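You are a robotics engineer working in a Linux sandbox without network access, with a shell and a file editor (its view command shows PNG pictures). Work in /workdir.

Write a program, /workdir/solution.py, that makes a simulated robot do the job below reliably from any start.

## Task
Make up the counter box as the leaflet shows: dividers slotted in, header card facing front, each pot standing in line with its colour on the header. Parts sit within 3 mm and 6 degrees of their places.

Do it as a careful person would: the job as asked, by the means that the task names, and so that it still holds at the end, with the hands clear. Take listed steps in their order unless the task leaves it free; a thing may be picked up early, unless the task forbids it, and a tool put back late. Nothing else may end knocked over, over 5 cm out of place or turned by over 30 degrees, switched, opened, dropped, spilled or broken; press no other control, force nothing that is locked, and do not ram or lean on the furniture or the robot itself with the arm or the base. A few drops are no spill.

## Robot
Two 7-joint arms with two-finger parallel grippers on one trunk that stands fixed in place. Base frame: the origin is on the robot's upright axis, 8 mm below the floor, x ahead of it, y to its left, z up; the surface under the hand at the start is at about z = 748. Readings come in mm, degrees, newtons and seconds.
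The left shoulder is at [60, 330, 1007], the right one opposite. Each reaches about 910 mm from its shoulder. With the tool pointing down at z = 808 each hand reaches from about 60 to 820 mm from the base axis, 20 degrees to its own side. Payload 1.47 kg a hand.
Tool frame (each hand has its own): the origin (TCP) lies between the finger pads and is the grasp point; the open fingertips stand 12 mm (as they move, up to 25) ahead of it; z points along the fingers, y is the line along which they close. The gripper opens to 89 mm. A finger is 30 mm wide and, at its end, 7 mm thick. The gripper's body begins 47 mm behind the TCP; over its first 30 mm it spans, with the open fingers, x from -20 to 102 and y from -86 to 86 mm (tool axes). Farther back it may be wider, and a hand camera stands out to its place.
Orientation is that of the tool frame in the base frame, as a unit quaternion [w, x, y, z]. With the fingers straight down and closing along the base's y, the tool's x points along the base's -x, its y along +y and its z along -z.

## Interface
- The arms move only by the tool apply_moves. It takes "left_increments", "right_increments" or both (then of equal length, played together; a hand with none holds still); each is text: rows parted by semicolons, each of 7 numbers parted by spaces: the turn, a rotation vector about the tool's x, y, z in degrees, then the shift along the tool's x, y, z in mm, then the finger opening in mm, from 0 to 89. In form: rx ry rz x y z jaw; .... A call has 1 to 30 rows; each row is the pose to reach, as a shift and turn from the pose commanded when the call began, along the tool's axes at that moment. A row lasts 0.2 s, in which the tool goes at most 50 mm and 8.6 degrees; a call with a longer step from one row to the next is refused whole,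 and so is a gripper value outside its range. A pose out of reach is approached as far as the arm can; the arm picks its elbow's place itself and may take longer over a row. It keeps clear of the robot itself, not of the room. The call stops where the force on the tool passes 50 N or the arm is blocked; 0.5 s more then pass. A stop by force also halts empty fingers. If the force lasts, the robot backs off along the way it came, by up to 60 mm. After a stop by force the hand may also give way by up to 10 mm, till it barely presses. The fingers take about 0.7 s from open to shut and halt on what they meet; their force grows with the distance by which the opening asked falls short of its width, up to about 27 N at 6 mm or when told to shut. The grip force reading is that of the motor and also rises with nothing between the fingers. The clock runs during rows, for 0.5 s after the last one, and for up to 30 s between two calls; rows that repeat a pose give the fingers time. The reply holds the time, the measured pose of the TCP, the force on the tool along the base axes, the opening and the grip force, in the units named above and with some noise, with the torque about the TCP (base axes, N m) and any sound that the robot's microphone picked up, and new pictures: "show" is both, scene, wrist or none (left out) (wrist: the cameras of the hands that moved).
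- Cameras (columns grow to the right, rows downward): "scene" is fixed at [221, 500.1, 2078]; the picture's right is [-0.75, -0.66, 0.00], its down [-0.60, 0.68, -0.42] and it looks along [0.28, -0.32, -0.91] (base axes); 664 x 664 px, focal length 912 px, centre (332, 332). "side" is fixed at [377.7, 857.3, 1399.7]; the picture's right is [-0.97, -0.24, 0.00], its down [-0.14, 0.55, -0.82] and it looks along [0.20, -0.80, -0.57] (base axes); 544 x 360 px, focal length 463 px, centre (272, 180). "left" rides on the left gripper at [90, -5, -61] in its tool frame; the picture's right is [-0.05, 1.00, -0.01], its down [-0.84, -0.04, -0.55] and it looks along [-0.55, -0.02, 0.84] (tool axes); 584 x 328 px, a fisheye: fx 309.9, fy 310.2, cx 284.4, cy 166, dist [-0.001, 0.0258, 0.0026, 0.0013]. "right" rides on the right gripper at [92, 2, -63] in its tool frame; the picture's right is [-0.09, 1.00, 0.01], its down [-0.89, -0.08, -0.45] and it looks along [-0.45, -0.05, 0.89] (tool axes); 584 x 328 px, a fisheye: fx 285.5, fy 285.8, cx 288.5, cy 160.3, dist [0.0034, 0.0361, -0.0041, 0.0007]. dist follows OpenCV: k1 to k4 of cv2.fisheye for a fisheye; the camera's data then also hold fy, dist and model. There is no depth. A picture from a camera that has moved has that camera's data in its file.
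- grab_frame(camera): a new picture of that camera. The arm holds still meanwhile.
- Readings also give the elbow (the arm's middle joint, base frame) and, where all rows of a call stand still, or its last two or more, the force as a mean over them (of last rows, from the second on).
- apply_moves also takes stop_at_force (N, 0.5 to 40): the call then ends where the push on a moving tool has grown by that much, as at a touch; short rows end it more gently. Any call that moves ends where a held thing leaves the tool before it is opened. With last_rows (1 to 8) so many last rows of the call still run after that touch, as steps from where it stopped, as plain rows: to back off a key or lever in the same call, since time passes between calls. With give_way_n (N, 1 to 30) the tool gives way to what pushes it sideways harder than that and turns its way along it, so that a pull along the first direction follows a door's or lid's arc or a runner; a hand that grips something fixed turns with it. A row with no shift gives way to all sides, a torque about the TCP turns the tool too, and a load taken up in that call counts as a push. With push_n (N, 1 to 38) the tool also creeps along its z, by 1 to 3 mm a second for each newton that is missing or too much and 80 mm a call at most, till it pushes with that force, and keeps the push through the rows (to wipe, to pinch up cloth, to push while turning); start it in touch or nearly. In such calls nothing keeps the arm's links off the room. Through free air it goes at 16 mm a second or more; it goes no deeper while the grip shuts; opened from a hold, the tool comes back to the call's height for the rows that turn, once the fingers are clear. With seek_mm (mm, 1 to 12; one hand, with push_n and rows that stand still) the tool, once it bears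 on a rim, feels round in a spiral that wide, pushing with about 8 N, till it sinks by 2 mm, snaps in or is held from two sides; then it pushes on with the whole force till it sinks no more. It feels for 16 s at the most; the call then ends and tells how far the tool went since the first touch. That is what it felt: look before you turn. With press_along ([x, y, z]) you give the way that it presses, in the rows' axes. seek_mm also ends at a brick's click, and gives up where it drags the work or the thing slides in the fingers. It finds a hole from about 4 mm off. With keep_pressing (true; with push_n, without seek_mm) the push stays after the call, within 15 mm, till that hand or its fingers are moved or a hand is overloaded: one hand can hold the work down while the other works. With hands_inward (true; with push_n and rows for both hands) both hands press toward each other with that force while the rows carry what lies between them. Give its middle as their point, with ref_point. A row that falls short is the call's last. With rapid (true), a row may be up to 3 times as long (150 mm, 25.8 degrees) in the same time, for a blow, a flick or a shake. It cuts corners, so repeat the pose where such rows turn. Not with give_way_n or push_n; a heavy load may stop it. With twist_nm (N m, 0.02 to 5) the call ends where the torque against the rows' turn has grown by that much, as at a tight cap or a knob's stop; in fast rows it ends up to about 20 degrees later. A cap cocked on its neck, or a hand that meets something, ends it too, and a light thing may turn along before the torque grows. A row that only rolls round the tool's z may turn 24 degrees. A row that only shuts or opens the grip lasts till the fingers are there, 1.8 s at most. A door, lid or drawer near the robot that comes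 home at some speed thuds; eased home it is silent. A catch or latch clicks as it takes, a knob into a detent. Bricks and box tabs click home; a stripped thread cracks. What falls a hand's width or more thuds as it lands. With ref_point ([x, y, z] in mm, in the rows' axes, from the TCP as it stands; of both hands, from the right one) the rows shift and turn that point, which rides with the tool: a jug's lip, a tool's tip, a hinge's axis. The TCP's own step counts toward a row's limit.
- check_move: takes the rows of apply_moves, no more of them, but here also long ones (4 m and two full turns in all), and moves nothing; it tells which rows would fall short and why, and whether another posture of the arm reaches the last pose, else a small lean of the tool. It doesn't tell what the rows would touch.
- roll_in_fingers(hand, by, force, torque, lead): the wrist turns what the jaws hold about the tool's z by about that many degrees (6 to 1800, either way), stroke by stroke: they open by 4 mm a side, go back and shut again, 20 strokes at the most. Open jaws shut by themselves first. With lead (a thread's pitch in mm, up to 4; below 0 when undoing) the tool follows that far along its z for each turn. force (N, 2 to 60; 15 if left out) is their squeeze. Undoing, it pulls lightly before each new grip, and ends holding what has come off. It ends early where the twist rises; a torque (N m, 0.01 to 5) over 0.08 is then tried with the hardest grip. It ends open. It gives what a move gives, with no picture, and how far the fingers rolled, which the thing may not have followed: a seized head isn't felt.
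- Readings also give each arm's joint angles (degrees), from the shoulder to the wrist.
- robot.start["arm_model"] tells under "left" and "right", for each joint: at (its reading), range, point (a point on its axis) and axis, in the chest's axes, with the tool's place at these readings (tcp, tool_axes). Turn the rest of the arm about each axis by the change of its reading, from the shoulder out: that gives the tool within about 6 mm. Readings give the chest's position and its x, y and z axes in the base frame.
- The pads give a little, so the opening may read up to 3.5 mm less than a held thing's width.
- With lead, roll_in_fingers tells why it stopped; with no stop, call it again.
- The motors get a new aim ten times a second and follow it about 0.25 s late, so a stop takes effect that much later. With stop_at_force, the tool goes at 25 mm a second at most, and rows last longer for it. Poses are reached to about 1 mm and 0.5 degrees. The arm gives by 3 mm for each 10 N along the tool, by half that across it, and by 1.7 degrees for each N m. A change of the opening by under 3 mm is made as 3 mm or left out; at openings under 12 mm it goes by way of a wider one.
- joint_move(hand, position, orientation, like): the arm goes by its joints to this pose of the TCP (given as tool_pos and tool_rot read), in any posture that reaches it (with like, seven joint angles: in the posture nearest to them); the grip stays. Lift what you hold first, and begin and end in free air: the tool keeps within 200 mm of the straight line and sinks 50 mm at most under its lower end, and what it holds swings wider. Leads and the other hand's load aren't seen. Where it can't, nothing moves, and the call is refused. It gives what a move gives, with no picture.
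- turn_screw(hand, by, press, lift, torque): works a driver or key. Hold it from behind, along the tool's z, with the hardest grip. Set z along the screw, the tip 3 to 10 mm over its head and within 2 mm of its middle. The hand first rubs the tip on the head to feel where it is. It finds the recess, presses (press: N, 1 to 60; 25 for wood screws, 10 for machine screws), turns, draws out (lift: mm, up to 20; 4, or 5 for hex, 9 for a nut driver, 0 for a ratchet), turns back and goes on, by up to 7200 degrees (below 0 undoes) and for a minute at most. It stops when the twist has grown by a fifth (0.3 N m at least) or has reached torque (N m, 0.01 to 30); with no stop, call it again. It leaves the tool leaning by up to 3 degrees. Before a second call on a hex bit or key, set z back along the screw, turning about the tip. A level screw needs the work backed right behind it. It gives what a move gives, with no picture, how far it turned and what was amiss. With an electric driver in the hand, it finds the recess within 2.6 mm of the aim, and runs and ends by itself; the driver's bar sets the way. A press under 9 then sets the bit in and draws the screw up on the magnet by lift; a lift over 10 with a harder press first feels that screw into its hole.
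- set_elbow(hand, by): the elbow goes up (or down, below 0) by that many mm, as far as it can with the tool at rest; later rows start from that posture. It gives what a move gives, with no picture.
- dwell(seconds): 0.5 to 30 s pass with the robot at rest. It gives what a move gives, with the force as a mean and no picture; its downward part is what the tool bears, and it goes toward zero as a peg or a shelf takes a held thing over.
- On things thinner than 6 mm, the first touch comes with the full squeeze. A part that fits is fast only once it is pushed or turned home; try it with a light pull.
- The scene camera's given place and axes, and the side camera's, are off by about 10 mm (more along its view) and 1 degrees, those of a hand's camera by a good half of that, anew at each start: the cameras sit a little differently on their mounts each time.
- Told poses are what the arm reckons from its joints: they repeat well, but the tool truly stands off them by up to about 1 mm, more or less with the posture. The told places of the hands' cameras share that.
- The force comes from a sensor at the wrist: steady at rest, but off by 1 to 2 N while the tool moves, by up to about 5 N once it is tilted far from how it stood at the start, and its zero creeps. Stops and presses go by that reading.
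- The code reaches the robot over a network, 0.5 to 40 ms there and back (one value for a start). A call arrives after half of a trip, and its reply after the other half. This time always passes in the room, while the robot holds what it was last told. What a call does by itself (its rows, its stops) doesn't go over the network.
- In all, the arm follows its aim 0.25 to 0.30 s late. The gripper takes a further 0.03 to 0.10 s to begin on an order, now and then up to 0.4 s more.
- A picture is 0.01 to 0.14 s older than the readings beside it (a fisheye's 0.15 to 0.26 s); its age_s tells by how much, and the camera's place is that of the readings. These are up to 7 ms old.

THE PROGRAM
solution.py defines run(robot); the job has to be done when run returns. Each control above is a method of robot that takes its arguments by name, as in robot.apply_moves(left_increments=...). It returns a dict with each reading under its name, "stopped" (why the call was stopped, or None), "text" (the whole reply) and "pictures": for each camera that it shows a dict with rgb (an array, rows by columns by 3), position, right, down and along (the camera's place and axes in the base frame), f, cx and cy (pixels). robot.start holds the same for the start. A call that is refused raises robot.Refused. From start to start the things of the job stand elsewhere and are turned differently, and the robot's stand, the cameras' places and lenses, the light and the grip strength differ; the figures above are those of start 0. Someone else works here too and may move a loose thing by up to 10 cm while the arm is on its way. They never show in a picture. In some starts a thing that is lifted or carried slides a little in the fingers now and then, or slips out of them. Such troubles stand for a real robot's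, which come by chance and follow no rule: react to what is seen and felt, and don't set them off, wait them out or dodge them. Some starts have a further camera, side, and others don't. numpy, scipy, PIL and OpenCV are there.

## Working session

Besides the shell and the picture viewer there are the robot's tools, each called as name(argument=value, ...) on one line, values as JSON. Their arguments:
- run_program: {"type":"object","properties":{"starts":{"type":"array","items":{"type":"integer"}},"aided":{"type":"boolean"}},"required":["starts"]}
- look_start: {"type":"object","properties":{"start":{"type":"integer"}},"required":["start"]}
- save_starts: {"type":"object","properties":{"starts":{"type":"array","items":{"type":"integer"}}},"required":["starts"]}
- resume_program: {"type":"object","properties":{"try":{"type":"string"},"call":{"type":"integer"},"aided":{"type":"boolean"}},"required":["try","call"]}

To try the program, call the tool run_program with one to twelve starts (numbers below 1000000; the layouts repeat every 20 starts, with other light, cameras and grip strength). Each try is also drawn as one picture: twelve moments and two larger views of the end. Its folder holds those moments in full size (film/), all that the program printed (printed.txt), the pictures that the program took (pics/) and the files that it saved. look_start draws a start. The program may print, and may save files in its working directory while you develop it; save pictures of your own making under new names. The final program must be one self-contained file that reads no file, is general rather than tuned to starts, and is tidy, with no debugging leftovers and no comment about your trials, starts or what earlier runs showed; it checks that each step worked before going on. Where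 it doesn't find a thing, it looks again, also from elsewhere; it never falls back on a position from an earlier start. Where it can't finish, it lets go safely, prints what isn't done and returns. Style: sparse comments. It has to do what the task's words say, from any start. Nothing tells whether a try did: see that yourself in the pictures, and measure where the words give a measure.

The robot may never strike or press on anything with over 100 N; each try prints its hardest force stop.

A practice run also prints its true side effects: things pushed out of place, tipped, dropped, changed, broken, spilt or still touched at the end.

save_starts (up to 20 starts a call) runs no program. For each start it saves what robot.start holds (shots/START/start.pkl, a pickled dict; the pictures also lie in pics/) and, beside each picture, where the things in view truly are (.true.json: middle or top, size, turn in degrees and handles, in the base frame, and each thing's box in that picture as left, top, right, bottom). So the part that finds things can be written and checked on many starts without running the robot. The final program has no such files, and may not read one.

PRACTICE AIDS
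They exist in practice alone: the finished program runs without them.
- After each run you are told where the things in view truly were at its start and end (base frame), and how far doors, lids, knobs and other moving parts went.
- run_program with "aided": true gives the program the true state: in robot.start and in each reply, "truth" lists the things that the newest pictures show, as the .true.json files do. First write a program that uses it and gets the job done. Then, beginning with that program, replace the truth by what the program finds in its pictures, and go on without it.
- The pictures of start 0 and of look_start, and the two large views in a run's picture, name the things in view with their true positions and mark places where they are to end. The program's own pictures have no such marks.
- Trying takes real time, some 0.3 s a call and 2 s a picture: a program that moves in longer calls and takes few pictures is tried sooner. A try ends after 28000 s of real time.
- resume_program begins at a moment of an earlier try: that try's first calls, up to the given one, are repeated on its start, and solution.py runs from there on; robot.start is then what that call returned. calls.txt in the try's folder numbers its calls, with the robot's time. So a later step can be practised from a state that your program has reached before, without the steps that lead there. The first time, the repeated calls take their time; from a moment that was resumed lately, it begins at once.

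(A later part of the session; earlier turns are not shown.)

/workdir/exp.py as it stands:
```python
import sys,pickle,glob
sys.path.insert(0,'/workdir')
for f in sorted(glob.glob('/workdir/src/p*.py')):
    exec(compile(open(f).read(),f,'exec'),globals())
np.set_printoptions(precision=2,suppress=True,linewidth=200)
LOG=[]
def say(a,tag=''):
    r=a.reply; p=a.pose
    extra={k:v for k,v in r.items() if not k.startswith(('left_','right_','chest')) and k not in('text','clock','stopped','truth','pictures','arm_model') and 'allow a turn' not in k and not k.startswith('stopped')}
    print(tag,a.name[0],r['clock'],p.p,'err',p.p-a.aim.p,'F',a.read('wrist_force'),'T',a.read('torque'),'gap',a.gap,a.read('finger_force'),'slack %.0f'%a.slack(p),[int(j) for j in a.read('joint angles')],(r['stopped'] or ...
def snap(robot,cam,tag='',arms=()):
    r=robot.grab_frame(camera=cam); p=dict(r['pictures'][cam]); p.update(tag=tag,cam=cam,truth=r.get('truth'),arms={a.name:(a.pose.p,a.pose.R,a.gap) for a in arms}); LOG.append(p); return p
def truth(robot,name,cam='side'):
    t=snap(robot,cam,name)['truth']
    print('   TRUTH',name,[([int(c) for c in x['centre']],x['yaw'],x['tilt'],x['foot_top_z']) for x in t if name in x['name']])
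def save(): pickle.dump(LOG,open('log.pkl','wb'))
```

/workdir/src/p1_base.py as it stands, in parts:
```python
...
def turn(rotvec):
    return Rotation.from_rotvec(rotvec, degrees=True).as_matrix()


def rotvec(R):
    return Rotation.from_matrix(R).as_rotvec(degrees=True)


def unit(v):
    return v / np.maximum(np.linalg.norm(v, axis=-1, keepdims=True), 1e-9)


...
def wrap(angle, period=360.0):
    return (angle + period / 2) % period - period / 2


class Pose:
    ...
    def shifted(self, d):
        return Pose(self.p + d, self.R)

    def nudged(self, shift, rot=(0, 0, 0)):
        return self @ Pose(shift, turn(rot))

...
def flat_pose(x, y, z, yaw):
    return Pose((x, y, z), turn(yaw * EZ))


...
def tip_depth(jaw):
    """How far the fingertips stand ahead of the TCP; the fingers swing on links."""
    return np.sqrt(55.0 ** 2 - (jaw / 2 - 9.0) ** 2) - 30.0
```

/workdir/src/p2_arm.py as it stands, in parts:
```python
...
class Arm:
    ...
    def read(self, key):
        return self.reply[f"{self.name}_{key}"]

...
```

resume_program(try="006_start0", call=70, aided=true)

```text
start 0: the program ran to its end; ended at 148 s after 71 calls; force stops 0; side effects: none; picture: runs/007_start0/film.png
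truly, at the start (base frame, mm): long divider middle [744.0, 78.0, 773.0], turned 95.0 degrees; short divider middle [727.0, -124.0, 773.0], turned -180.0 degrees; short divider middle [727.0, -160.0, 773.0], turned -180.0 degrees; short divider middle [727.0, -196.0, 773.0], turned -180.0 degrees; short divider middle [727.0, -232.0, 773.0], turned 180.0 degrees; header card middle [815.0, 257.0, 817.0], turned -106.0 degrees; red bolt pot middle [672.0, 351.0, 777.0], turned -114.0 degrees; red bolt pot middle [629.0, -125.0, 777.0], turned -72.0 degrees; gold bolt pot middle [464.0, -139.0, 777.0], turned -39.0 degrees; gold bolt pot middle [503.0, 254.0, 777.0], turned 1.0 degrees; green bolt pot middle [587.0, 354.0, 777.0], turned 60.0 degrees; green bolt pot middle [679.0, 426.0, 777.0], turned 136.0 degrees; blue bolt pot middle [623.0, -215.0, 777.0], turned 116.0 degrees; blue bolt pot middle [651.0, 275.0, 777.0], turned 168.0 degrees; purple bolt pot middle [731.0, 248.0, 777.0], turned -164.0 degrees; purple bolt pot middle [550.0, -220.0, 777.0], turned -108.0 degrees
truly, at the end (base frame, mm): long divider middle [612.0, 86.0, 774.0], turned 86.0 degrees; short divider middle [618.0, 165.0, 774.0], turned 176.0 degrees; short divider middle [727.0, -160.0, 773.0], turned -180.0 degrees; short divider middle [727.0, -196.0, 773.0], turned -180.0 degrees; short divider middle [727.0, -232.0, 773.0], turned 180.0 degrees; header card middle [815.0, 257.0, 817.0], turned -106.0 degrees; red bolt pot middle [672.0, 351.0, 777.0], turned -114.0 degrees; red bolt pot middle [648.0, 163.0, 822.0], turned -76.0 degrees; gold bolt pot middle [464.0, -139.0, 777.0], turned -39.0 degrees; gold bolt pot middle [503.0, 254.0, 777.0], turned 1.0 degrees; green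 bolt pot middle [587.0, 354.0, 777.0], turned 60.0 degrees; green bolt pot middle [679.0, 426.0, 777.0], turned 136.0 degrees; blue bolt pot middle [623.0, -215.0, 777.0], turned 116.0 degrees; blue bolt pot middle [651.0, 275.0, 777.0], turned 168.0 degrees; purple bolt pot middle [731.0, 248.0, 777.0], turned -164.0 degrees; purple bolt pot middle [550.0, -220.0, 777.0], turned -108.0 degrees
k 154 [-13, 40, -17, 98, 67, 104, -146]  
try 2.5 0 r 103.0 [585.2 167.5 840.3] err [0. 0. 0.] F [-1.5, 0.1, 0.4] T [-0.01, 0.01, 0.01] gap 2.9 24.3 slack 52 [60, 51, -20, 69, 0, 48, 53] stopped in row 6 (right hand): the force on the tool changed by as much as was asked; the  
try -2.5 0 r 109.5 [581.2 168.3 842.6] err [0. 0. 0.] F [-0.1, 0.0, 0.3] T [0.01, 0.0, 0.01] gap 2.9 23.8 slack 54 [60, 50, -20, 70, 0, 48, 53] stopped in row 6 (right hand): the force on the tool changed by as much as was asked; the  
try 0 2 r 117.6 [583.8 168.1 840. ] err [0. 0. 0.] F [-0.2, -0.8, 0.3] T [-0.02, 0.03, 0.02] gap 2.9 23.8 slack 53 [60, 51, -20, 69, 0, 48, 53] stopped in row 6 (right hand): the force on the tool changed by as much as was asked; the  
try 0 0 r 124.0 [582.9 166.8 830. ] err [-0.57 -0.38 -0.41] F [0.0, 0.0, 0.0] T [0.01, 0.0, 0.02] gap 2.9 23.9 slack 53 [60, 52, -20, 69, 0, 47, 54]  
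down r 126.4 [583.5 166.6 800.8] err [ 0.03 -0.58  3.39] F [-2.5, -2.3, 5.0] T [-0.09, -0.09, 0.0] gap 2.9 23.6 slack 56 [60, 54, -20, 70, 0, 44, 54]  
   TRUTH short [([618, 165, 774], 176.0, 0, [755.0, 793.0]), ([727, -160, 773], -180.0, 0, [754.0, 792.0]), ([727, -196, 773], -180.0, 0, [754.0, 792.0]), ([727, -232, 773], 180.0, 0, [754.0, 792.0])]
open r 128.4 [583.4 166.6 800.8] err [-0.07 -0.58  3.39] F [-0.2, 0.1, 0.2] T [-0.01, 0.01, 0.0] gap 14.0 0.0 slack 56 [60, 54, -20, 70, 0, 44, 54]  
   TRUTH short [([618, 165, 774], 176.0, 0, [755.0, 793.0]), ([727, -160, 773], -180.0, 0, [754.0, 792.0]), ([727, -196, 773], -180.0, 0, [754.0, 792.0]), ([727, -232, 773], 180.0, 0, [754.0, 792.0])]
potshut r 134.7 [ 621.3 -126.   819.1] err [-1.47 -1.    0.84] F [-0.1, 0.2, 0.3] T [-0.03, 0.01, 0.0] gap 37.3 27.1 slack 183 [39, 28, -19, 111, 6, 28, 18]  
potlift r 136.1 [ 621.7 -125.3  888.6] err [-1.07 -0.3   0.34] F [0.0, -0.1, -0.3] T [0.02, 0.02, 0.01] gap 37.3 26.9 slack 172 [40, 21, -21, 108, 3, 37, 20]  
   TRUTH red [([672, 351, 777], -114.0, 0, [748.0, 806.0]), ([629, -125, 847], -72.0, 0, [818.0, 876.0])]
potdown r 141.3 [640.3 164.  862.5] err [0. 0. 0.] F [-0.5, -0.4, 1.8] T [-0.01, -0.01, 0.0] gap 37.3 26.1 slack 8 [49, 64, -15, 40, 2, 64, 47] stopped in row 3 (right hand): the force on the tool changed by as much as was asked; the  
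   TRUTH red [([672, 351, 777], -114.0, 0, [748.0, 806.0]), ([648, 164, 822], -76.0, 2, [792.0, 852.0])]
   TRUTH red [([672, 351, 777], -114.0, 0, [748.0, 806.0]), ([648, 163, 822], -76.0, 0, [793.0, 851.0])]
[645.38 189.04 812.7 ]
```

```bash
cd /workdir; cat > src/p3_view.py <<'E'


# ---------------------------------------------------------------- pictures

class View:
    """A picture with its camera; `arm.mount` corrects the told place of a hand camera."""

    def __init__(self, picture, arm=None):
        u, _, vt = np.linalg.svd(np.column_stack([picture[k] for k in ("right", "down", "along")]))
        self.told = Pose(picture["position"], u @ vt)
        self.arm = arm
        self.tool, self.jaw = (arm.pose, arm.gap) if arm else (None, None)
        self.focal = np.array([picture["f"], picture.get("fy", picture["f"])])
        self.centre = np.array([picture["cx"], picture["cy"]])
        self.dist = np.array(picture["dist"]) if picture.get("model") == "fisheye" else None
        self.rgb = np.asarray(picture["rgb"], np.float32)
        self.size = np.array(self.rgb.shape[1::-1])
        self.balance()

    def balance(self):
        """Takes the grey table as white, then works out hue and saturation."""
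        smooth = cv2.GaussianBlur(self.rgb, (0, 0), 0.8) + 2
        pixels = smooth[::4, ::4].reshape(-1, 3)
        pixels = pixels[(pixels.min(1) > 45) & (pixels.max(1) < 245)]
        tint = np.log(pixels / pixels[:, 1:2]) if len(pixels) else np.zeros((1, 3))
        white = np.zeros(3)
        for width in (0.3, 0.2, 0.12, 0.08, 0.08):
            near = np.linalg.norm(tint - white, axis=1) < width
            if near.sum() > 50:
                white = np.median(tint[near], axis=0)
        self.colour = smooth / np.exp(white).astype(np.float32)
        self.hue, self.sat, self.value = cv2.split(cv2.cvtColor(self.colour, cv2.COLOR_RGB2HSV))

    @property
    def camera(self):
        return self.told.nudged(self.arm.mount[:3], self.arm.mount[3:]) if self.arm else self.told

    def project(self, points, camera=None):
        camera = camera or self.camera
        c = (np.asarray(points) - camera.p) @ camera.R
        if self.dist is None:
            return self.centre + self.focal * c[..., :2] / np.maximum(c[..., 2:], 1e-3)
        r = np.maximum(np.hypot(c[..., 0], c[..., 1]), 1e-9)
        t = np.arctan2(r, c[..., 2])
        bent = t * np.polyval(np.r_[self.dist[::-1], 1], np.minimum(t * t, 2.0))
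        return self.centre + self.focal * c[..., :2] * (bent / r)[..., None]

    def rays(self, uv):
        xy = (np.asarray(uv, float) - self.centre) / self.focal
        if self.dist is None:
            return unit(np.concatenate([xy, np.ones_like(xy[..., :1])], -1)) @ self.camera.R.T
        t = bent = np.linalg.norm(xy, axis=-1, keepdims=True)
        for _ in range(8):
            t = bent / np.polyval(np.r_[self.dist[::-1], 1], t * t)
        return np.concatenate([unit(xy) * np.sin(t), np.cos(t)], -1) @ self.camera.R.T

    def on_level(self, uv, z):
        d, eye = self.rays(uv), self.camera.p
        return eye + d * (z - eye[2]) / np.minimum(d[..., 2:], -1e-3)

    def inside(self, uv, margin=3):
        return np.all((uv >= margin) & (uv <= self.size - 1 - margin), axis=-1)

    @staticmethod
    def sample(image, uv, mode=cv2.INTER_LINEAR):
        flat = np.clip(uv, -10, 1e4).reshape(-1, 2).astype(np.float32)
        padded = np.pad(flat, ((0, -len(flat) % 1024), (0, 0))).reshape(-1, 1024, 2)
        out = cv2.remap(image, padded, None, mode, borderMode=cv2.BORDER_REPLICATE)
        return out.reshape(-1, *image.shape[2:])[:len(flat)].reshape(*uv.shape[:-1], *image.shape[2:])
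E
cat > st.py <<'E'
from exp import *
import json
def load(s):
    d=pickle.load(open(f'/workdir/shots/{s}/start.pkl','rb')); T={}
    for f in glob.glob(f'/workdir/shots/{s}/pics/*.true.json'):
        for t in json.load(open(f))['things']: T[(t['name'],tuple(t['centre']))]=t
    return d,list(T.values())
if __name__=='__main__':
    S={}
    for s in range(20):
        d,T=load(s)
        for cam,p in d['pictures'].items():
            v=View(p)
            def add(k,X):
                uv=v.project(np.array([X],float))
                if v.inside(uv)[0]:
                    S.setdefault(k,[]).append([v.sample(i,uv,cv2.INTER_NEAREST)[0] for i in (v.hue,v.sat,v.value)])
            for t in T:
                c=np.array(t['centre'])
                if cam in('left','right'):
                  if 'pot' in t['name']: add(t['name'],c+[0,0,29])
                  if 'long' in t['name']:
                    e=turn(t['yaw']*EZ)
                    add('long',c+e@[110,0,5]); add('rack',c+e@[0,12,-7]); add('floor',c+[-120,0,-19]); add('table',c+[-280,0,-25])
                  if 'head' in t['name']:
                    e=turn(t['yaw']*EZ); add('black',c+e@[0,0,-25])
                    for k in range(5): add(f'patch{k}',c+e@[53*(k-2),0,20])
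    for k,v in S.items():
        v=np.array(v); v[:,0]=(v[:,0]+30)%360-30
        print(k,len(v),*[np.percentile(v[:,i],[5,20,50,80,95]).round(2) for i in range(3)])
E
python3 st.py
```

```text
long 40 [27.49 29.72 31.81 34.35 44.93] [0.18 0.45 0.49 0.52 0.55] [ 73.37  83.22  94.5  108.12 120.02]
rack 40 [20.97 28.82 31.02 33.97 43.47] [0.08 0.48 0.54 0.57 0.59] [ 35.24  90.56 127.17 152.25 166.71]
floor 39 [30.04 31.38 33.15 36.47 37.24] [0.43 0.46 0.5  0.52 0.54] [139.16 155.88 177.72 191.47 209.02]
table 37 [ 19.29  39.85 103.01 224.51 270.93] [0.   0.   0.01 0.02 0.03] [117.98 129.34 145.4  167.34 180.05]
black 36 [112.56 177.38 226.65 266.43 287.77] [0.03 0.05 0.07 0.1  0.26] [23.2  26.16 29.35 35.87 44.38]
patch0 31 [ -7.59  -3.13   0.47   5.24 116.69] [0.07 0.33 0.5  0.67 0.72] [ 28.27  49.38 101.57 143.24 153.51]
patch1 33 [ 36.28  38.63  40.33  43.6  119.24] [0.06 0.37 0.63 0.75 0.82] [ 38.49  58.75 125.8  151.76 164.47]
patch2 33 [110.7  135.09 138.51 142.04 214.02] [0.07 0.18 0.57 0.68 0.71] [ 25.58  61.46  87.03 105.21 131.98]
patch3 31 [119.69 214.54 221.05 222.26 225.34] [0.04 0.08 0.66 0.74 0.77] [ 22.81  53.53 103.8  126.23 147.77]
patch4 30 [168.91 221.65 276.01 278.95 280.73] [0.07 0.11 0.5  0.62 0.66] [ 22.38  30.38  79.25 106.73 117.  ]
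red bolt pot 72 [-4.37 -1.63  2.57  6.12 14.56] [0.45 0.72 0.77 0.81 0.84] [131.88 157.57 181.63 202.59 220.81]
gold bolt pot 68 [37.74 38.95 41.34 43.49 45.05] [0.59 0.68 0.76 0.8  0.84] [159.88 178.21 196.25 219.31 241.45]
blue bolt pot 71 [217.76 219.59 221.68 223.13 224.68] [0.35 0.71 0.73 0.76 0.79] [133.55 155.61 173.26 192.48 214.19]
purple bolt pot 70 [257.9  274.26 277.86 280.78 285.59] [0.3  0.56 0.62 0.65 0.68] [105.88 123.43 143.8  167.1  188.23]
green bolt pot 65 [130.54 135.57 140.63 143.71 145.7 ] [0.13 0.55 0.66 0.71 0.75] [103.98 119.07 134.84 151.58 162.81]
```

```bash
cd /workdir; cat > src/p2b_shapes.py <<'E'


# ---------------------------------------------------------------- shapes

# Box frame: middle of the liner's rim, x to the back, y to the left.
RIM, DEPTH, PITCH, ROW = 48.3, 41.7, 53.0, 26.5
LINER_IN, LINER_OUT = np.array([51.4, 130.6]), np.array([55.7, 134.9])
CHANNEL = 60.0
POT_RADIUS, POT_HEIGHT, LID_HEIGHT = 19.0, 58.0, 13.0
RACK_HEIGHT, RACK_FLOOR, RACK_PITCH = 18.0, 6.0, 36.0
HUES = {"red": 2.0, "gold": 41.0, "green": 140.0, "blue": 222.0, "purple": 278.0}


@dataclass(frozen=True)
class Kind:
    """A card. Its frame lies in the middle of its lower edge, x along it, z up."""
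    name: str
    length: float
    height: float
    rack: tuple
    notches: tuple = ()

    @property
    def block(self):
        return block((-self.length / 2, self.length / 2), (-1.5, 1.5), (0, self.height))


LONG = Kind("long divider", 269.0, 38.0, (80.0, 22.0), (-79.5, -26.5, 26.5, 79.5))
SHORT = Kind("short divider", 110.0, 38.0, (45.0, 76.0), (0.0,))
HEADER = Kind("header card", 268.0, 125.0, (80.0, 22.0))


def block(x, y, z):
    return np.sort(np.array([x, y, z], float).T, axis=0)


def rack_block(kind):
    return block((-kind.rack[0], kind.rack[0]), (-kind.rack[1], kind.rack[1]),
                 (-RACK_FLOOR, RACK_HEIGHT - RACK_FLOOR))


def lattice(*ranges, step):
    axes = [np.linspace(lo, hi, int(np.ceil((hi - lo) / step)) + 1) for lo, hi in ranges]
    return np.stack(np.meshgrid(*axes, indexing="ij"), -1).reshape(-1, len(ranges))


def corners(b):
    return np.array(list(itertools.product(*b.T)))


def block_distance(b, points):
    d = np.maximum(b[0] - points, points - b[1])
    return np.linalg.norm(np.maximum(d, 0), axis=-1) + np.minimum(d.max(-1), 0)


def finger_blocks(jaw):
    tip, half = tip_depth(jaw), jaw / 2
    return [block(x, (s * y0, s * y1), z) for s in (-1, 1) for x, y0, y1, z in (
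        ((-15, 15), half, half + 7, (tip - 10, tip)),
        ((-15, 15), half, half + 13, (tip - 44, tip - 10)),
        ((-15, 15), half, half + 28, (tip - 60, tip - 44)),
        ((-8, 8), half, half + 47, (tip - 90, tip - 60)))]


BODY = [block((-38, 38), (-57, 57), (-160, -47)), block((-63, -38), (-23, 23), (-121, -81)),
        block((68, 112), (-22, 22), (-100, -52)), block((38, 68), (-10, 10), (-130, -90)),
        block((-50, 50), (-50, 50), (-270, -160))]


def hand_points(jaw):
    return np.vstack([lattice(*b.T, step=8) for b in finger_blocks(jaw)]
                     + [lattice(*b.T, step=24) for b in BODY])


def blocked(eye, points, blocks):
    """Whether the line of sight to each point passes through one of the blocks."""
    hit = np.zeros(len(points), bool)
    d = points - eye
    d = np.where(np.abs(d) < 1e-6, 1e-6, d)
    for b in blocks:
        t = np.sort(((b + [[0.1], [-0.1]] - eye)[:, None] / d), axis=0)
        hit |= (t[0].max(1) < np.minimum(t[1].min(1), 1.0)) & (t[1].min(1) > 0)
    return hit


def segment(a, b, step):
    """Rows of point and direction along an edge."""
    a, b = np.array(a, float), np.array(b, float)
    count = max(1, round(np.linalg.norm(b - a) / step))
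    points = a + np.outer((np.arange(count) + 0.5) / count, b - a)
    return np.hstack([points, np.tile(unit(b - a), (count, 1))])


def block_edges(b, step):
    return np.vstack([segment(p, q, step) for p, q in itertools.combinations(corners(b), 2)
                      if np.count_nonzero(p != q) == 1 and np.abs(p - q).max() > 4])
E
cat > src/p4_match.py <<'E'


# ---------------------------------------------------------------- matching

def ramp(x, zero, one):
    return np.clip((x - zero) / (one - zero), 0, 1)


def hue_off(view, hue):
    return np.abs(wrap(view.hue - hue))


def brown(view):
    return ramp(hue_off(view, 32), 16, 10) * ramp(view.sat, 0.18, 0.36) * ramp(view.sat, 0.76, 0.66)


def dark(view):
    return ramp(view.value, 75, 50) * ramp(view.sat, 0.45, 0.3)


def painted(view, colour):
    low = 0.56 if colour == "gold" else 0.28
    width = 14 if colour == "gold" else 24
    return ramp(hue_off(view, HUES[colour]), width, width - 7) * ramp(view.sat, low, low + 0.1)


def vivid(view):
    return np.max([painted(view, colour) for colour in HUES], axis=0)


def top_search(views, layers, yaws, level, area, cell=3.0):
    """Slides layers of (feature, height, points, weight) over the table; gives the best pose and score."""
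    pad = max(np.linalg.norm(points, axis=1).max() for _, _, points, _ in layers) + 2 * cell
    r = int(np.ceil(pad / cell))
    xs, ys = (lo + cell * np.arange(-r, int((hi - lo) / cell) + r + 1) for lo, hi in area)
    grid = np.stack(np.meshgrid(xs, ys, indexing="ij"), -1)
    maps = {}
    for feature, z, _, _ in layers:
        if (feature, z) not in maps:
            total, seen = np.zeros((2, *grid.shape[:2]), np.float32)
            for view in views:
                uv = view.project(np.dstack([grid, np.full(grid.shape[:2], level + z)]))
                clear = view.clear(uv)
                total += view.sample(view.feature(feature), uv) * clear
                seen += clear
            maps[feature, z] = total / np.maximum(seen, 1)
    best = (None, -np.inf)
    for yaw in yaws:
        kernels = {key: np.zeros((2 * r + 1, 2 * r + 1), np.float32) for key in maps}
        for feature, z, points, weight in layers:
            at = np.rint(points @ turn(yaw * EZ)[:2, :2].T / cell).astype(int) + r
            np.add.at(kernels[feature, z], tuple(at.T), weight / len(points))
        score = sum(cv2.matchTemplate(maps[key], kernels[key], cv2.TM_CCORR) for key in maps)
        i, j = np.unravel_index(score.argmax(), score.shape)
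        if score[i, j] > best[1]:
            best = flat_pose(xs[i + r], ys[j + r], level, yaw), float(score[i, j])
    return best


def patch(x, y, hole=(0, 0)):
    points = lattice((-x, x), (-y, y), step=2.5)
    return points[(np.abs(points) >= hole).any(1)]


def around(point, reach):
    return [(v - reach, v + reach) for v in point[:2]]


def edge_normals(view, points, directions, camera=None):
    uv = view.project(points, camera)
    along = unit(view.project(points + 0.5 * directions, camera) - uv)
    return uv, along[..., ::-1] * [-1, 1]


def edge_strength(view, points, directions, width):
    uv, normal = edge_normals(view, points, directions)
    image = view.blurred(width)
    step = np.linalg.norm(view.sample(image, uv + width * normal) - view.sample(image, uv - width * normal), axis=-1)
    return step / (step + 30)


def visible_edges(view, pose, edges, blocks, others=()):
    """The edges that neither their own blocks, the `others` (pose, blocks) nor the fingers hide."""
    eye, points = view.camera.p, pose(edges[:, :3])
    hidden = ~view.clear(view.project(points))
    for frame, parts in ((pose, blocks), *others):
        back = frame.inv()
        hidden |= blocked(back(eye), back(points), parts)
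    return edges[~hidden]


def edge_search(views, pose, edges, blocks, spans, others=(), pivot=(0, 0, 0), extra=None):
    """Searches the pose that lays the model's edges on the pictures' edges.

    spans: half ranges of shift and turn about `pivot`, in the model's axes. Gives the pose and its mean score.
    """
    spans, pivot = np.array(spans, float), np.array(pivot, float)
    lever = np.array([np.linalg.norm(np.cross(edges[:, :3] - pivot, axis), axis=1).max() for axis in np.eye(3)])
    per_mm = np.r_[np.ones(3), np.degrees(1 / np.maximum(lever, 1))]
    free = np.count_nonzero(spans)
    step = max(1.0, (np.prod(2 * (spans / per_mm)[spans > 0]) / 5000) ** (1 / free))
    score = 0.0
    while step > 0.12:
        axes = [np.arange(-np.ceil(s / (step * k)), np.ceil(s / (step * k)) + 0.5) * step * k
                for s, k in zip(spans, per_mm)]
        tries = np.stack(np.meshgrid(*axes, indexing="ij"), -1).reshape(-1, 6)
        R = pose.R @ turn(tries[:, 3:])
        p = pose(tries[:, :3] + pivot) - R @ pivot
        total, count = np.zeros(len(tries)), 0
        for view in views:
            seen = visible_edges(view, pose, edges, blocks, others)
            if len(seen):
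                pixel = np.linalg.norm(pose.p - view.camera.p) / view.focal[0]
                width = max(1.0, round(1.4 * step / pixel) / 2)
                points = p[:, None] + seen[:, :3] @ R.transpose(0, 2, 1)
                total += edge_strength(view, points, seen[:, 3:] @ R.transpose(0, 2, 1), width).sum(1)
                count += len(seen)
        total /= max(count, 1)
        if extra:
            total += extra(p, R)
        best = total.argmax()
        pose, score = Pose(p[best], R[best]), total[best]
        spans, step = np.where(spans > 0, 1.99 * step * per_mm, 0), step / 2
    return pose, score


def trace(view, image, points, directions, brighter, reach, camera=None):
    """Finds, across each edge, the steepest rise of `image` towards the brighter side."""
    uv, normal = edge_normals(view, points, directions, camera)
    normal *= np.sign(np.sum((view.project(points + 0.5 * brighter, camera) - uv) * normal, -1))[:, None]
    s = np.arange(-reach - 1, reach + 1.01, 0.25)
    values = view.sample(image, uv[:, None] + s[:, None] * normal[:, None], cv2.INTER_CUBIC)
    rise = values[:, 4:] - values[:, :-4]
    k = np.clip(rise.argmax(1), 1, rise.shape[1] - 2)
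    before, peak, after = (rise[np.arange(len(k)), k + d] for d in (-1, 0, 1))
    at = s[k + 2] + 0.25 * np.clip(0.5 * (before - after) / np.minimum(before - 2 * peak + after, -1e-6), -1, 1)
    found = uv + at[:, None] * normal
    return found, normal, (peak > 6) & (peak >= before) & (peak >= after) & view.clear(found)


# ---------------------------------------------------------------- the box

def liner_edges():
    """Rows of point, direction, brighter side and facing for the top of the liner."""
    rows = []
    for s in (-1, 1):
        for out, along, runs, gaps in (
                (s * EX, EY, [k * PITCH + d for k in range(-2, 3) for d in np.linspace(-16, 16, 5)], LONG.notches),
                (s * EY, EX, [d for d in np.linspace(-45, 45, 14) if abs(d) > 8], (0.0,))):
            inner, outer = out * np.r_[LINER_IN, 0], out * np.r_[LINER_OUT, 0]
            for d in runs:
                rows.append([outer + d * along, along, -out, 0 * EZ])
                rows.append([inner + d * along, along, out, -out])
            for d, e in itertools.product(gaps, (-1, 1)):
                rows.append([(inner + outer) / 2 + (d + 4.8 * e) * along, out, e * along, 0 * EZ])
    return np.array(rows)


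LINER = liner_edges()
OUTLINE = np.abs(LINER[:, 0, :2] / LINER_OUT).max(1) > 0.999
BOX_LAYERS = [(brown, 0, patch(53, 132, (30, 110)), 0.7), (brown, 0, patch(30, 110), 0.3),
              (brown, 0, patch(69, 148, (58, 137)), -1.0)]


@dataclass
class Lock:
    """The liner as traced in one picture, and the box's pose as that camera alone has it."""
    view: View
    box: Pose
    points: np.ndarray
    found: np.ndarray
    normals: np.ndarray

    def misfit(self, box, camera):
        return np.sum((self.view.project(box(self.points), camera) - self.found) * self.normals, -1)


def lock_box(view, guess, reaches=(14, 7, 3, 2, 1.5), others=()):
    camera, box, lock = view.camera, guess, None
    for reach in reaches:
        points, directions, brighter, facing = (LINER[:, k] @ box.R.T for k in range(4))
        points = points + box.p
        image = 100 * view.feature(brown) if reach > 4 else view.blurred(0.7)[..., 0].copy()
        found, normals, ok = trace(view, image, points, directions, brighter, reach, camera)
        ok &= OUTLINE if reach > 4 else ~facing.any(1) | (np.sum(unit(camera.p - points) * facing, 1) > 0.15)
        for frame, parts in others:
            ok &= ~blocked(frame.inv()(camera.p), frame.inv()(points), parts)
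        if ok.sum() < 25:
            return None
        lock = Lock(view, box, LINER[ok, 0], found[ok], normals[ok])
        start = guess.inv() @ box
        fit = least_squares(lambda x: np.r_[lock.misfit(guess.nudged(x[:3], x[3:]), camera), x[:3] / 40, x[3:] / 2],
                            np.r_[start.p, rotvec(start.R)], loss="soft_l1" if reach > 4 else "cauchy",
                            f_scale=0.5, max_nfev=30)
        box = lock.box = guess.nudged(fit.x[:3], fit.x[3:])
    good = np.abs(lock.misfit(box, camera)) < 0.8
    lengthwise = np.abs(LINER[ok, 2, 1]) > 0.5
    if good.mean() < 0.7 or min((good & lengthwise).sum(), (good & ~lengthwise).sum()) < 8:
        return None
    return Lock(view, box, lock.points[good], lock.found[good], lock.normals[good])


def calibrate(locks):
    """The level box and the camera mount that fit one hand's pictures best."""
    def misfit(x):
        box, mount, slips = flat_pose(*x[:4]), x[4:10], x[10:].reshape(-1, 3)
        parts = [lock.misfit(box, lock.view.told.nudged(mount[:3], mount[3:]).shifted(slip))
                 for lock, slip in zip(locks, slips)]
        return np.r_[np.concatenate(parts), mount[:3] / 4, mount[3:] / 0.5, slips.ravel() / 0.15]

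    first = locks[0].box
    x = least_squares(misfit, np.r_[first.p, first.yaw, locks[0].view.arm.mount, np.zeros(3 * len(locks))]).x
    return flat_pose(*x[:4]), x[4:10]
E
python3 - <<'E'
s=open('/workdir/src/p3_view.py').read()
s=s.replace('''        self.balance()

''','''        self.cache = {}
        self.balance()
        self.free = np.ones(self.rgb.shape[:2], np.float32)
        if arm:
            for b in finger_blocks(self.jaw):
                outline = self.project(self.tool(lattice(*(b + [[-1.5], [1.5]]).T, step=15)))
                cv2.fillConvexPoly(self.free, cv2.convexHull(np.rint(outline).astype(np.int32)), 0)
            self.free = cv2.erode(self.free, np.ones((7, 7)))

''')
s=s.replace('''    @staticmethod
    def sample''','''    def clear(self, uv):
        return self.inside(uv) & (self.sample(self.free, uv, cv2.INTER_NEAREST) > 0)

    def feature(self, function, *arguments):
        if (function, arguments) not in self.cache:
            self.cache[function, arguments] = function(self, *arguments).astype(np.float32)
        return self.cache[function, arguments]

    def blurred(self, width):
        if width not in self.cache:
            self.cache[width] = cv2.GaussianBlur(self.rgb, (0, 0), 0.7 * width)
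        return self.cache[width]

    @staticmethod
    def sample''')
open('/workdir/src/p3_view.py','w').write(s)
E
cat > t1.py <<'E'
from st import *
import time
class FR:
    def __init__(s,d): s.start=d
out={}
for s in range(20):
    d,T=load(s); rb=FR(d); arms={h:Arm(rb,h) for h in('left','right')}
    t0=time.time()
    V=[View(p,arms.get(c)) for c,p in d['pictures'].items()]
    table=min(t['foot_top_z'][0] for t in T)
    box,sc=top_search(V,BOX_LAYERS,np.arange(-40,41,2),745+RIM,((400,850),(-500,450)))
    t1=time.time(); o=''
    for v in V:
        l=lock_box(v,box)
        o+=' | none' if l is None else f' | {l.box.p.round(0)} {l.box.yaw:.1f} n{len(l.points)}'
        if l is not None and v.arm and s not in out: out[s]=(l.box.p[0],l.box.p[1],table+RIM,l.box.yaw)
    out.setdefault(s,(box.p[0],box.p[1],table+RIM,box.yaw))
    print(s,table+RIM,box.p[:2],round(box.yaw),round(sc,2),f'{t1-t0:.1f}s {time.time()-t1:.1f}s',o)
pickle.dump(out,open('tmp/boxes.pkl','wb'))
E
python3 t1.py
```

```text
0 796.3 [616.  79.] -2 0.55 0.3s 0.2s  | [592. 106. 868.] -2.6 n85 | [606.  78. 792.] -4.5 n101 | [610.  82. 801.] -4.2 n127 | [579. 154. 860.] -2.3 n115
1 787.3 [625.   1.] -2 0.62 0.2s 0.1s  | [621.  -5. 812.] -2.8 n125 | [631.   2. 783.] -2.2 n92 | [621.   4. 792.] -1.9 n107 | [617.   8. 808.] -2.1 n92
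2 795.3 [646.  16.] 0 0.72 0.2s 0.1s  | [630.  24. 827.] 1.7 n97 | [602.   4. 830.] 0.1 n41 | [636.  14. 802.] -0.4 n93 | [631. -49. 833.] -2.3 n112
3 793.3 [637.  -8.] -4 0.58 0.2s 0.2s  | [618.   9. 849.] -2.3 n97 | [610. -28. 819.] -8.6 n66 | [630.  -8. 797.] -4.0 n95 | [631. -12. 805.] -4.2 n123
4 785.3 [ 622. -107.] -4 0.46 0.2s 0.2s  | [604. -98. 833.] -1.2 n76 | [ 598. -125.  812.] -7.4 n75 | [ 617. -111.  776.] -3.4 n106 | [629. -83. 781.] 11.1 n39
5 795.3 [586.  28.] 4 0.58 0.2s 0.1s  | [596.  26. 802.] 4.1 n123 | [584.  23. 796.] 3.8 n116 | [581.  28. 795.] 4.2 n126 | [556. 104. 847.] 6.1 n113
6 792.3 [ 589. -170.] -6 0.42 0.2s 0.1s  | [ 608. -167.  794.] -4.6 n98 | [ 570. -186.  811.] -9.0 n78 | [ 582. -166.  797.] -5.1 n129 | none
7 790.3 [604.   1.] 8 0.6 0.2s 0.1s  | [609.   5. 789.] 5.4 n112 | [614.  -4. 790.] 4.9 n94 | [612.  -2. 773.] 4.9 n106 | [ 573. -110.  874.] 3.2 n107
8 794.3 [604. -26.] -6 0.57 0.2s 0.2s  | [605. -17. 844.] -4.3 n100 | [582. -45. 826.] -11.5 n70 | [602. -32. 789.] -5.2 n104 | [579.  49. 849.] -3.6 n108
9 795.3 [619. -32.] 4 0.6 0.2s 0.2s  | [618. -28. 784.] 2.8 n110 | [601. -42. 808.] 1.9 n75 | [620. -36. 790.] 3.3 n127 | [599. -27. 812.] 3.5 n128
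10 796.3 [ 595. -131.] -10 0.57 0.2s 0.2s  | [ 605. -129.  778.] -9.4 n115 | [ 580. -143.  825.] -13.6 n77 | [ 587. -128.  810.] -8.6 n68 | [ 557. -199.  866.] -11.7 n105
11 785.3 [628. -11.] -4 0.44 0.2s 0.2s  | [635.  -4. 819.] -4.7 n125 | [619. -35. 806.] -7.8 n87 | [625. -14. 791.] -4.7 n104 | [518. 180. 932.] 0.5 n101
12 794.3 [598. -14.] 0 0.65 0.2s 0.2s  | [547.  32. 943.] 1.1 n68 | [577. -30. 815.] -1.9 n90 | [590. -15. 800.] 1.6 n109 | [593.  -5. 786.] 2.1 n119
13 788.3 [ 622. -128.] -6 0.65 0.2s 0.2s  | [ 627. -130.  798.] -8.1 n87 | [ 600. -139.  811.] -9.9 n91 | [ 625. -133.  783.] -8.0 n127 | [560.  47. 921.] -3.3 n96
14 793.3 [ 631. -209.] -12 0.59 0.2s 0.1s  | [ 609. -189.  788.] -11.3 n124 | [ 623. -200.  803.] -11.0 n105 | [ 621. -207.  798.] -11.6 n129 | [ 632. -209.  798.] -11.0 n127
15 792.3 [616. -23.] -4 0.64 0.2s 0.2s  | [613. -15. 774.] -3.3 n124 | [602. -38. 818.] -3.9 n60 | [621. -31. 785.] -3.3 n112 | [625. -23. 804.] -3.6 n128
16 789.3 [ 619. -113.] -6 0.65 0.2s 0.2s  | [ 636. -121.  793.] -5.8 n124 | [ 594. -126.  818.] -10.0 n93 | [ 613. -111.  789.] -6.9 n106 | [ 618. -121.  798.] -6.3 n131
17 787.3 [634.  -2.] -4 0.68 0.2s 0.1s  | [633.  -2. 788.] -4.0 n99 | [643.  -4. 781.] -3.7 n94 | none | [617. -48. 842.] -5.6 n117
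18 793.3 [634. -26.] -6 0.56 0.2s 0.2s  | [601. -18. 869.] -7.9 n75 | [622. -30. 804.] -5.2 n110 | [542.  74. 874.] -4.6 n61 | [568.  62. 909.] -1.5 n104
19 797.3 [604. 118.] 8 0.48 0.2s 0.1s  | [585. 102. 888.] 1.6 n111 | none | [603. 115. 787.] 5.3 n88 | [534. -31. 988.] 0.0 n107
```

```bash
cd /workdir; python3 - <<'E'
s=open('/workdir/src/p4_match.py').read()
s=s.replace('''def dark(view):''','''def warmth(view):
    return (view.colour[..., 0] - view.colour[..., 2]) * ramp(view.sat, 0.8, 0.7)


def dark(view):''')
s=s.replace("100 * view.feature(brown) if reach > 4","view.feature(warmth) if reach > 4")
open('/workdir/src/p4_match.py','w').write(s)
E
python3 t1.py
```

```text
0 796.3 [616.  79.] -2 0.55 0.3s 0.1s  | [616.  86. 807.] -4.3 n90 | [606.  78. 792.] -4.5 n101 | [594.  82. 810.] -0.2 n77 | [606.  82. 803.] -4.5 n128
1 787.3 [625.   1.] -2 0.62 0.3s 0.1s  | [621.  -5. 812.] -2.8 n125 | [631.   2. 783.] -2.2 n91 | [621.   4. 792.] -1.9 n107 | [617.   8. 808.] -2.1 n91
2 795.3 [646.  16.] 0 0.72 0.2s 0.1s  | [648.  23. 786.] -0.3 n126 | [639.  14. 801.] -0.2 n85 | [636.  14. 802.] -0.4 n93 | [647.  -2. 795.] -1.2 n128
3 793.3 [637.  -8.] -4 0.58 0.2s 0.1s  | [635.  -4. 803.] -4.2 n130 | [636. -20. 797.] -4.3 n102 | [630.  -9. 796.] -4.0 n95 | [631. -12. 805.] -4.2 n123
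4 785.3 [ 622. -107.] -4 0.46 0.2s 0.1s  | [ 626. -100.  782.] -3.1 n128 | [ 622. -110.  790.] -4.0 n100 | [ 617. -111.  776.] -3.4 n106 | none
5 795.3 [586.  28.] 4 0.58 0.2s 0.1s  | [596.  26. 803.] 4.1 n123 | [566.  15. 811.] 0.2 n74 | [581.  28. 795.] 4.2 n126 | [587.  47. 794.] 4.2 n127
6 792.3 [ 589. -170.] -6 0.42 0.2s 0.1s  | [ 608. -167.  794.] -4.6 n98 | [ 597. -166.  786.] -5.2 n116 | [ 582. -166.  797.] -5.1 n129 | none
7 790.3 [604.   1.] 8 0.6 0.2s 0.1s  | [609.   5. 789.] 5.3 n110 | [598.  -7. 796.] 3.5 n56 | [612.  -2. 773.] 4.9 n106 | [598. -11. 800.] 5.4 n126
8 794.3 [604. -26.] -6 0.57 0.2s 0.1s  | [618. -19. 809.] -5.9 n123 | [618. -26. 793.] -5.7 n110 | [602. -32. 789.] -5.2 n104 | [603. -27. 792.] -5.6 n128
9 795.3 [619. -32.] 4 0.6 0.2s 0.1s  | [618. -28. 784.] 2.8 n110 | [624. -40. 799.] 2.7 n106 | [620. -36. 790.] 3.3 n127 | [599. -27. 812.] 3.5 n128
10 796.3 [ 595. -131.] -10 0.57 0.2s 0.1s  | [ 605. -129.  778.] -9.4 n115 | [ 610. -135.  797.] -8.8 n100 | [ 609. -134.  800.] -9.4 n112 | [ 603. -141.  809.] -9.1 n127
11 785.3 [628. -11.] -4 0.44 0.2s 0.1s  | [635.  -4. 819.] -4.7 n125 | [638. -20. 789.] -5.1 n113 | [625. -14. 791.] -4.6 n104 | [629.   5. 789.] -4.7 n120
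12 794.3 [598. -14.] 0 0.65 0.2s 0.2s  | [601.  -6. 806.] 1.6 n83 | [600. -12. 791.] 1.8 n122 | [591. -15. 799.] 1.6 n110 | [593.  -5. 786.] 2.1 n119
13 788.3 [ 622. -128.] -6 0.65 0.2s 0.1s  | [ 627. -130.  798.] -8.1 n87 | [ 619. -123.  789.] -7.7 n120 | [ 625. -133.  784.] -8.0 n127 | [ 625. -126.  797.] -7.6 n121
14 793.3 [ 631. -209.] -12 0.59 0.2s 0.1s  | [ 609. -189.  788.] -11.3 n123 | [ 623. -200.  803.] -11.0 n105 | [ 621. -207.  798.] -11.6 n128 | [ 632. -209.  798.] -11.0 n127
15 792.3 [616. -23.] -4 0.64 0.2s 0.2s  | [613. -15. 774.] -3.3 n124 | [619. -24. 796.] -4.0 n87 | [621. -31. 785.] -3.3 n112 | [625. -23. 804.] -3.6 n128
16 789.3 [ 619. -113.] -6 0.65 0.2s 0.1s  | [ 636. -121.  793.] -5.7 n123 | [ 616. -113.  795.] -6.5 n128 | [ 613. -111.  789.] -6.9 n106 | [ 618. -121.  798.] -6.3 n131
17 787.3 [634.  -2.] -4 0.68 0.2s 0.1s  | [633.  -2. 788.] -4.0 n99 | [643.  -4. 781.] -3.7 n94 | none | [642.   3. 795.] -4.1 n131
18 793.3 [634. -26.] -6 0.56 0.2s 0.1s  | [630. -22. 812.] -5.3 n115 | [622. -30. 804.] -5.3 n110 | [678. -67. 755.] 1.4 n93 | [626. -26. 791.] -5.4 n123
19 797.3 [604. 118.] 8 0.48 0.2s 0.1s  | [623. 122. 801.] 4.3 n126 | [602.  97. 808.] 4.9 n61 | [603. 115. 787.] 5.2 n88 | [613. 106. 826.] 3.9 n123
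```

```bash
cd /workdir && ls && wc -l src/* && cat src/p1_base.py src/p2_arm.py
```

```text
__pycache__
dev.py
exp.py
fit0.py
fit1.py
g.py
g2.py
mont.py
pics
runs
shots
solution.py
src
st.py
start0
t1.py
tmp
v.py
      0 src/__pycache__
     81 src/p1_base.py
     94 src/p2_arm.py
     96 src/p2b_shapes.py
     89 src/p3_view.py
    217 src/p4_match.py
    577 totalwc: src/__pycache__: Is a directory
```

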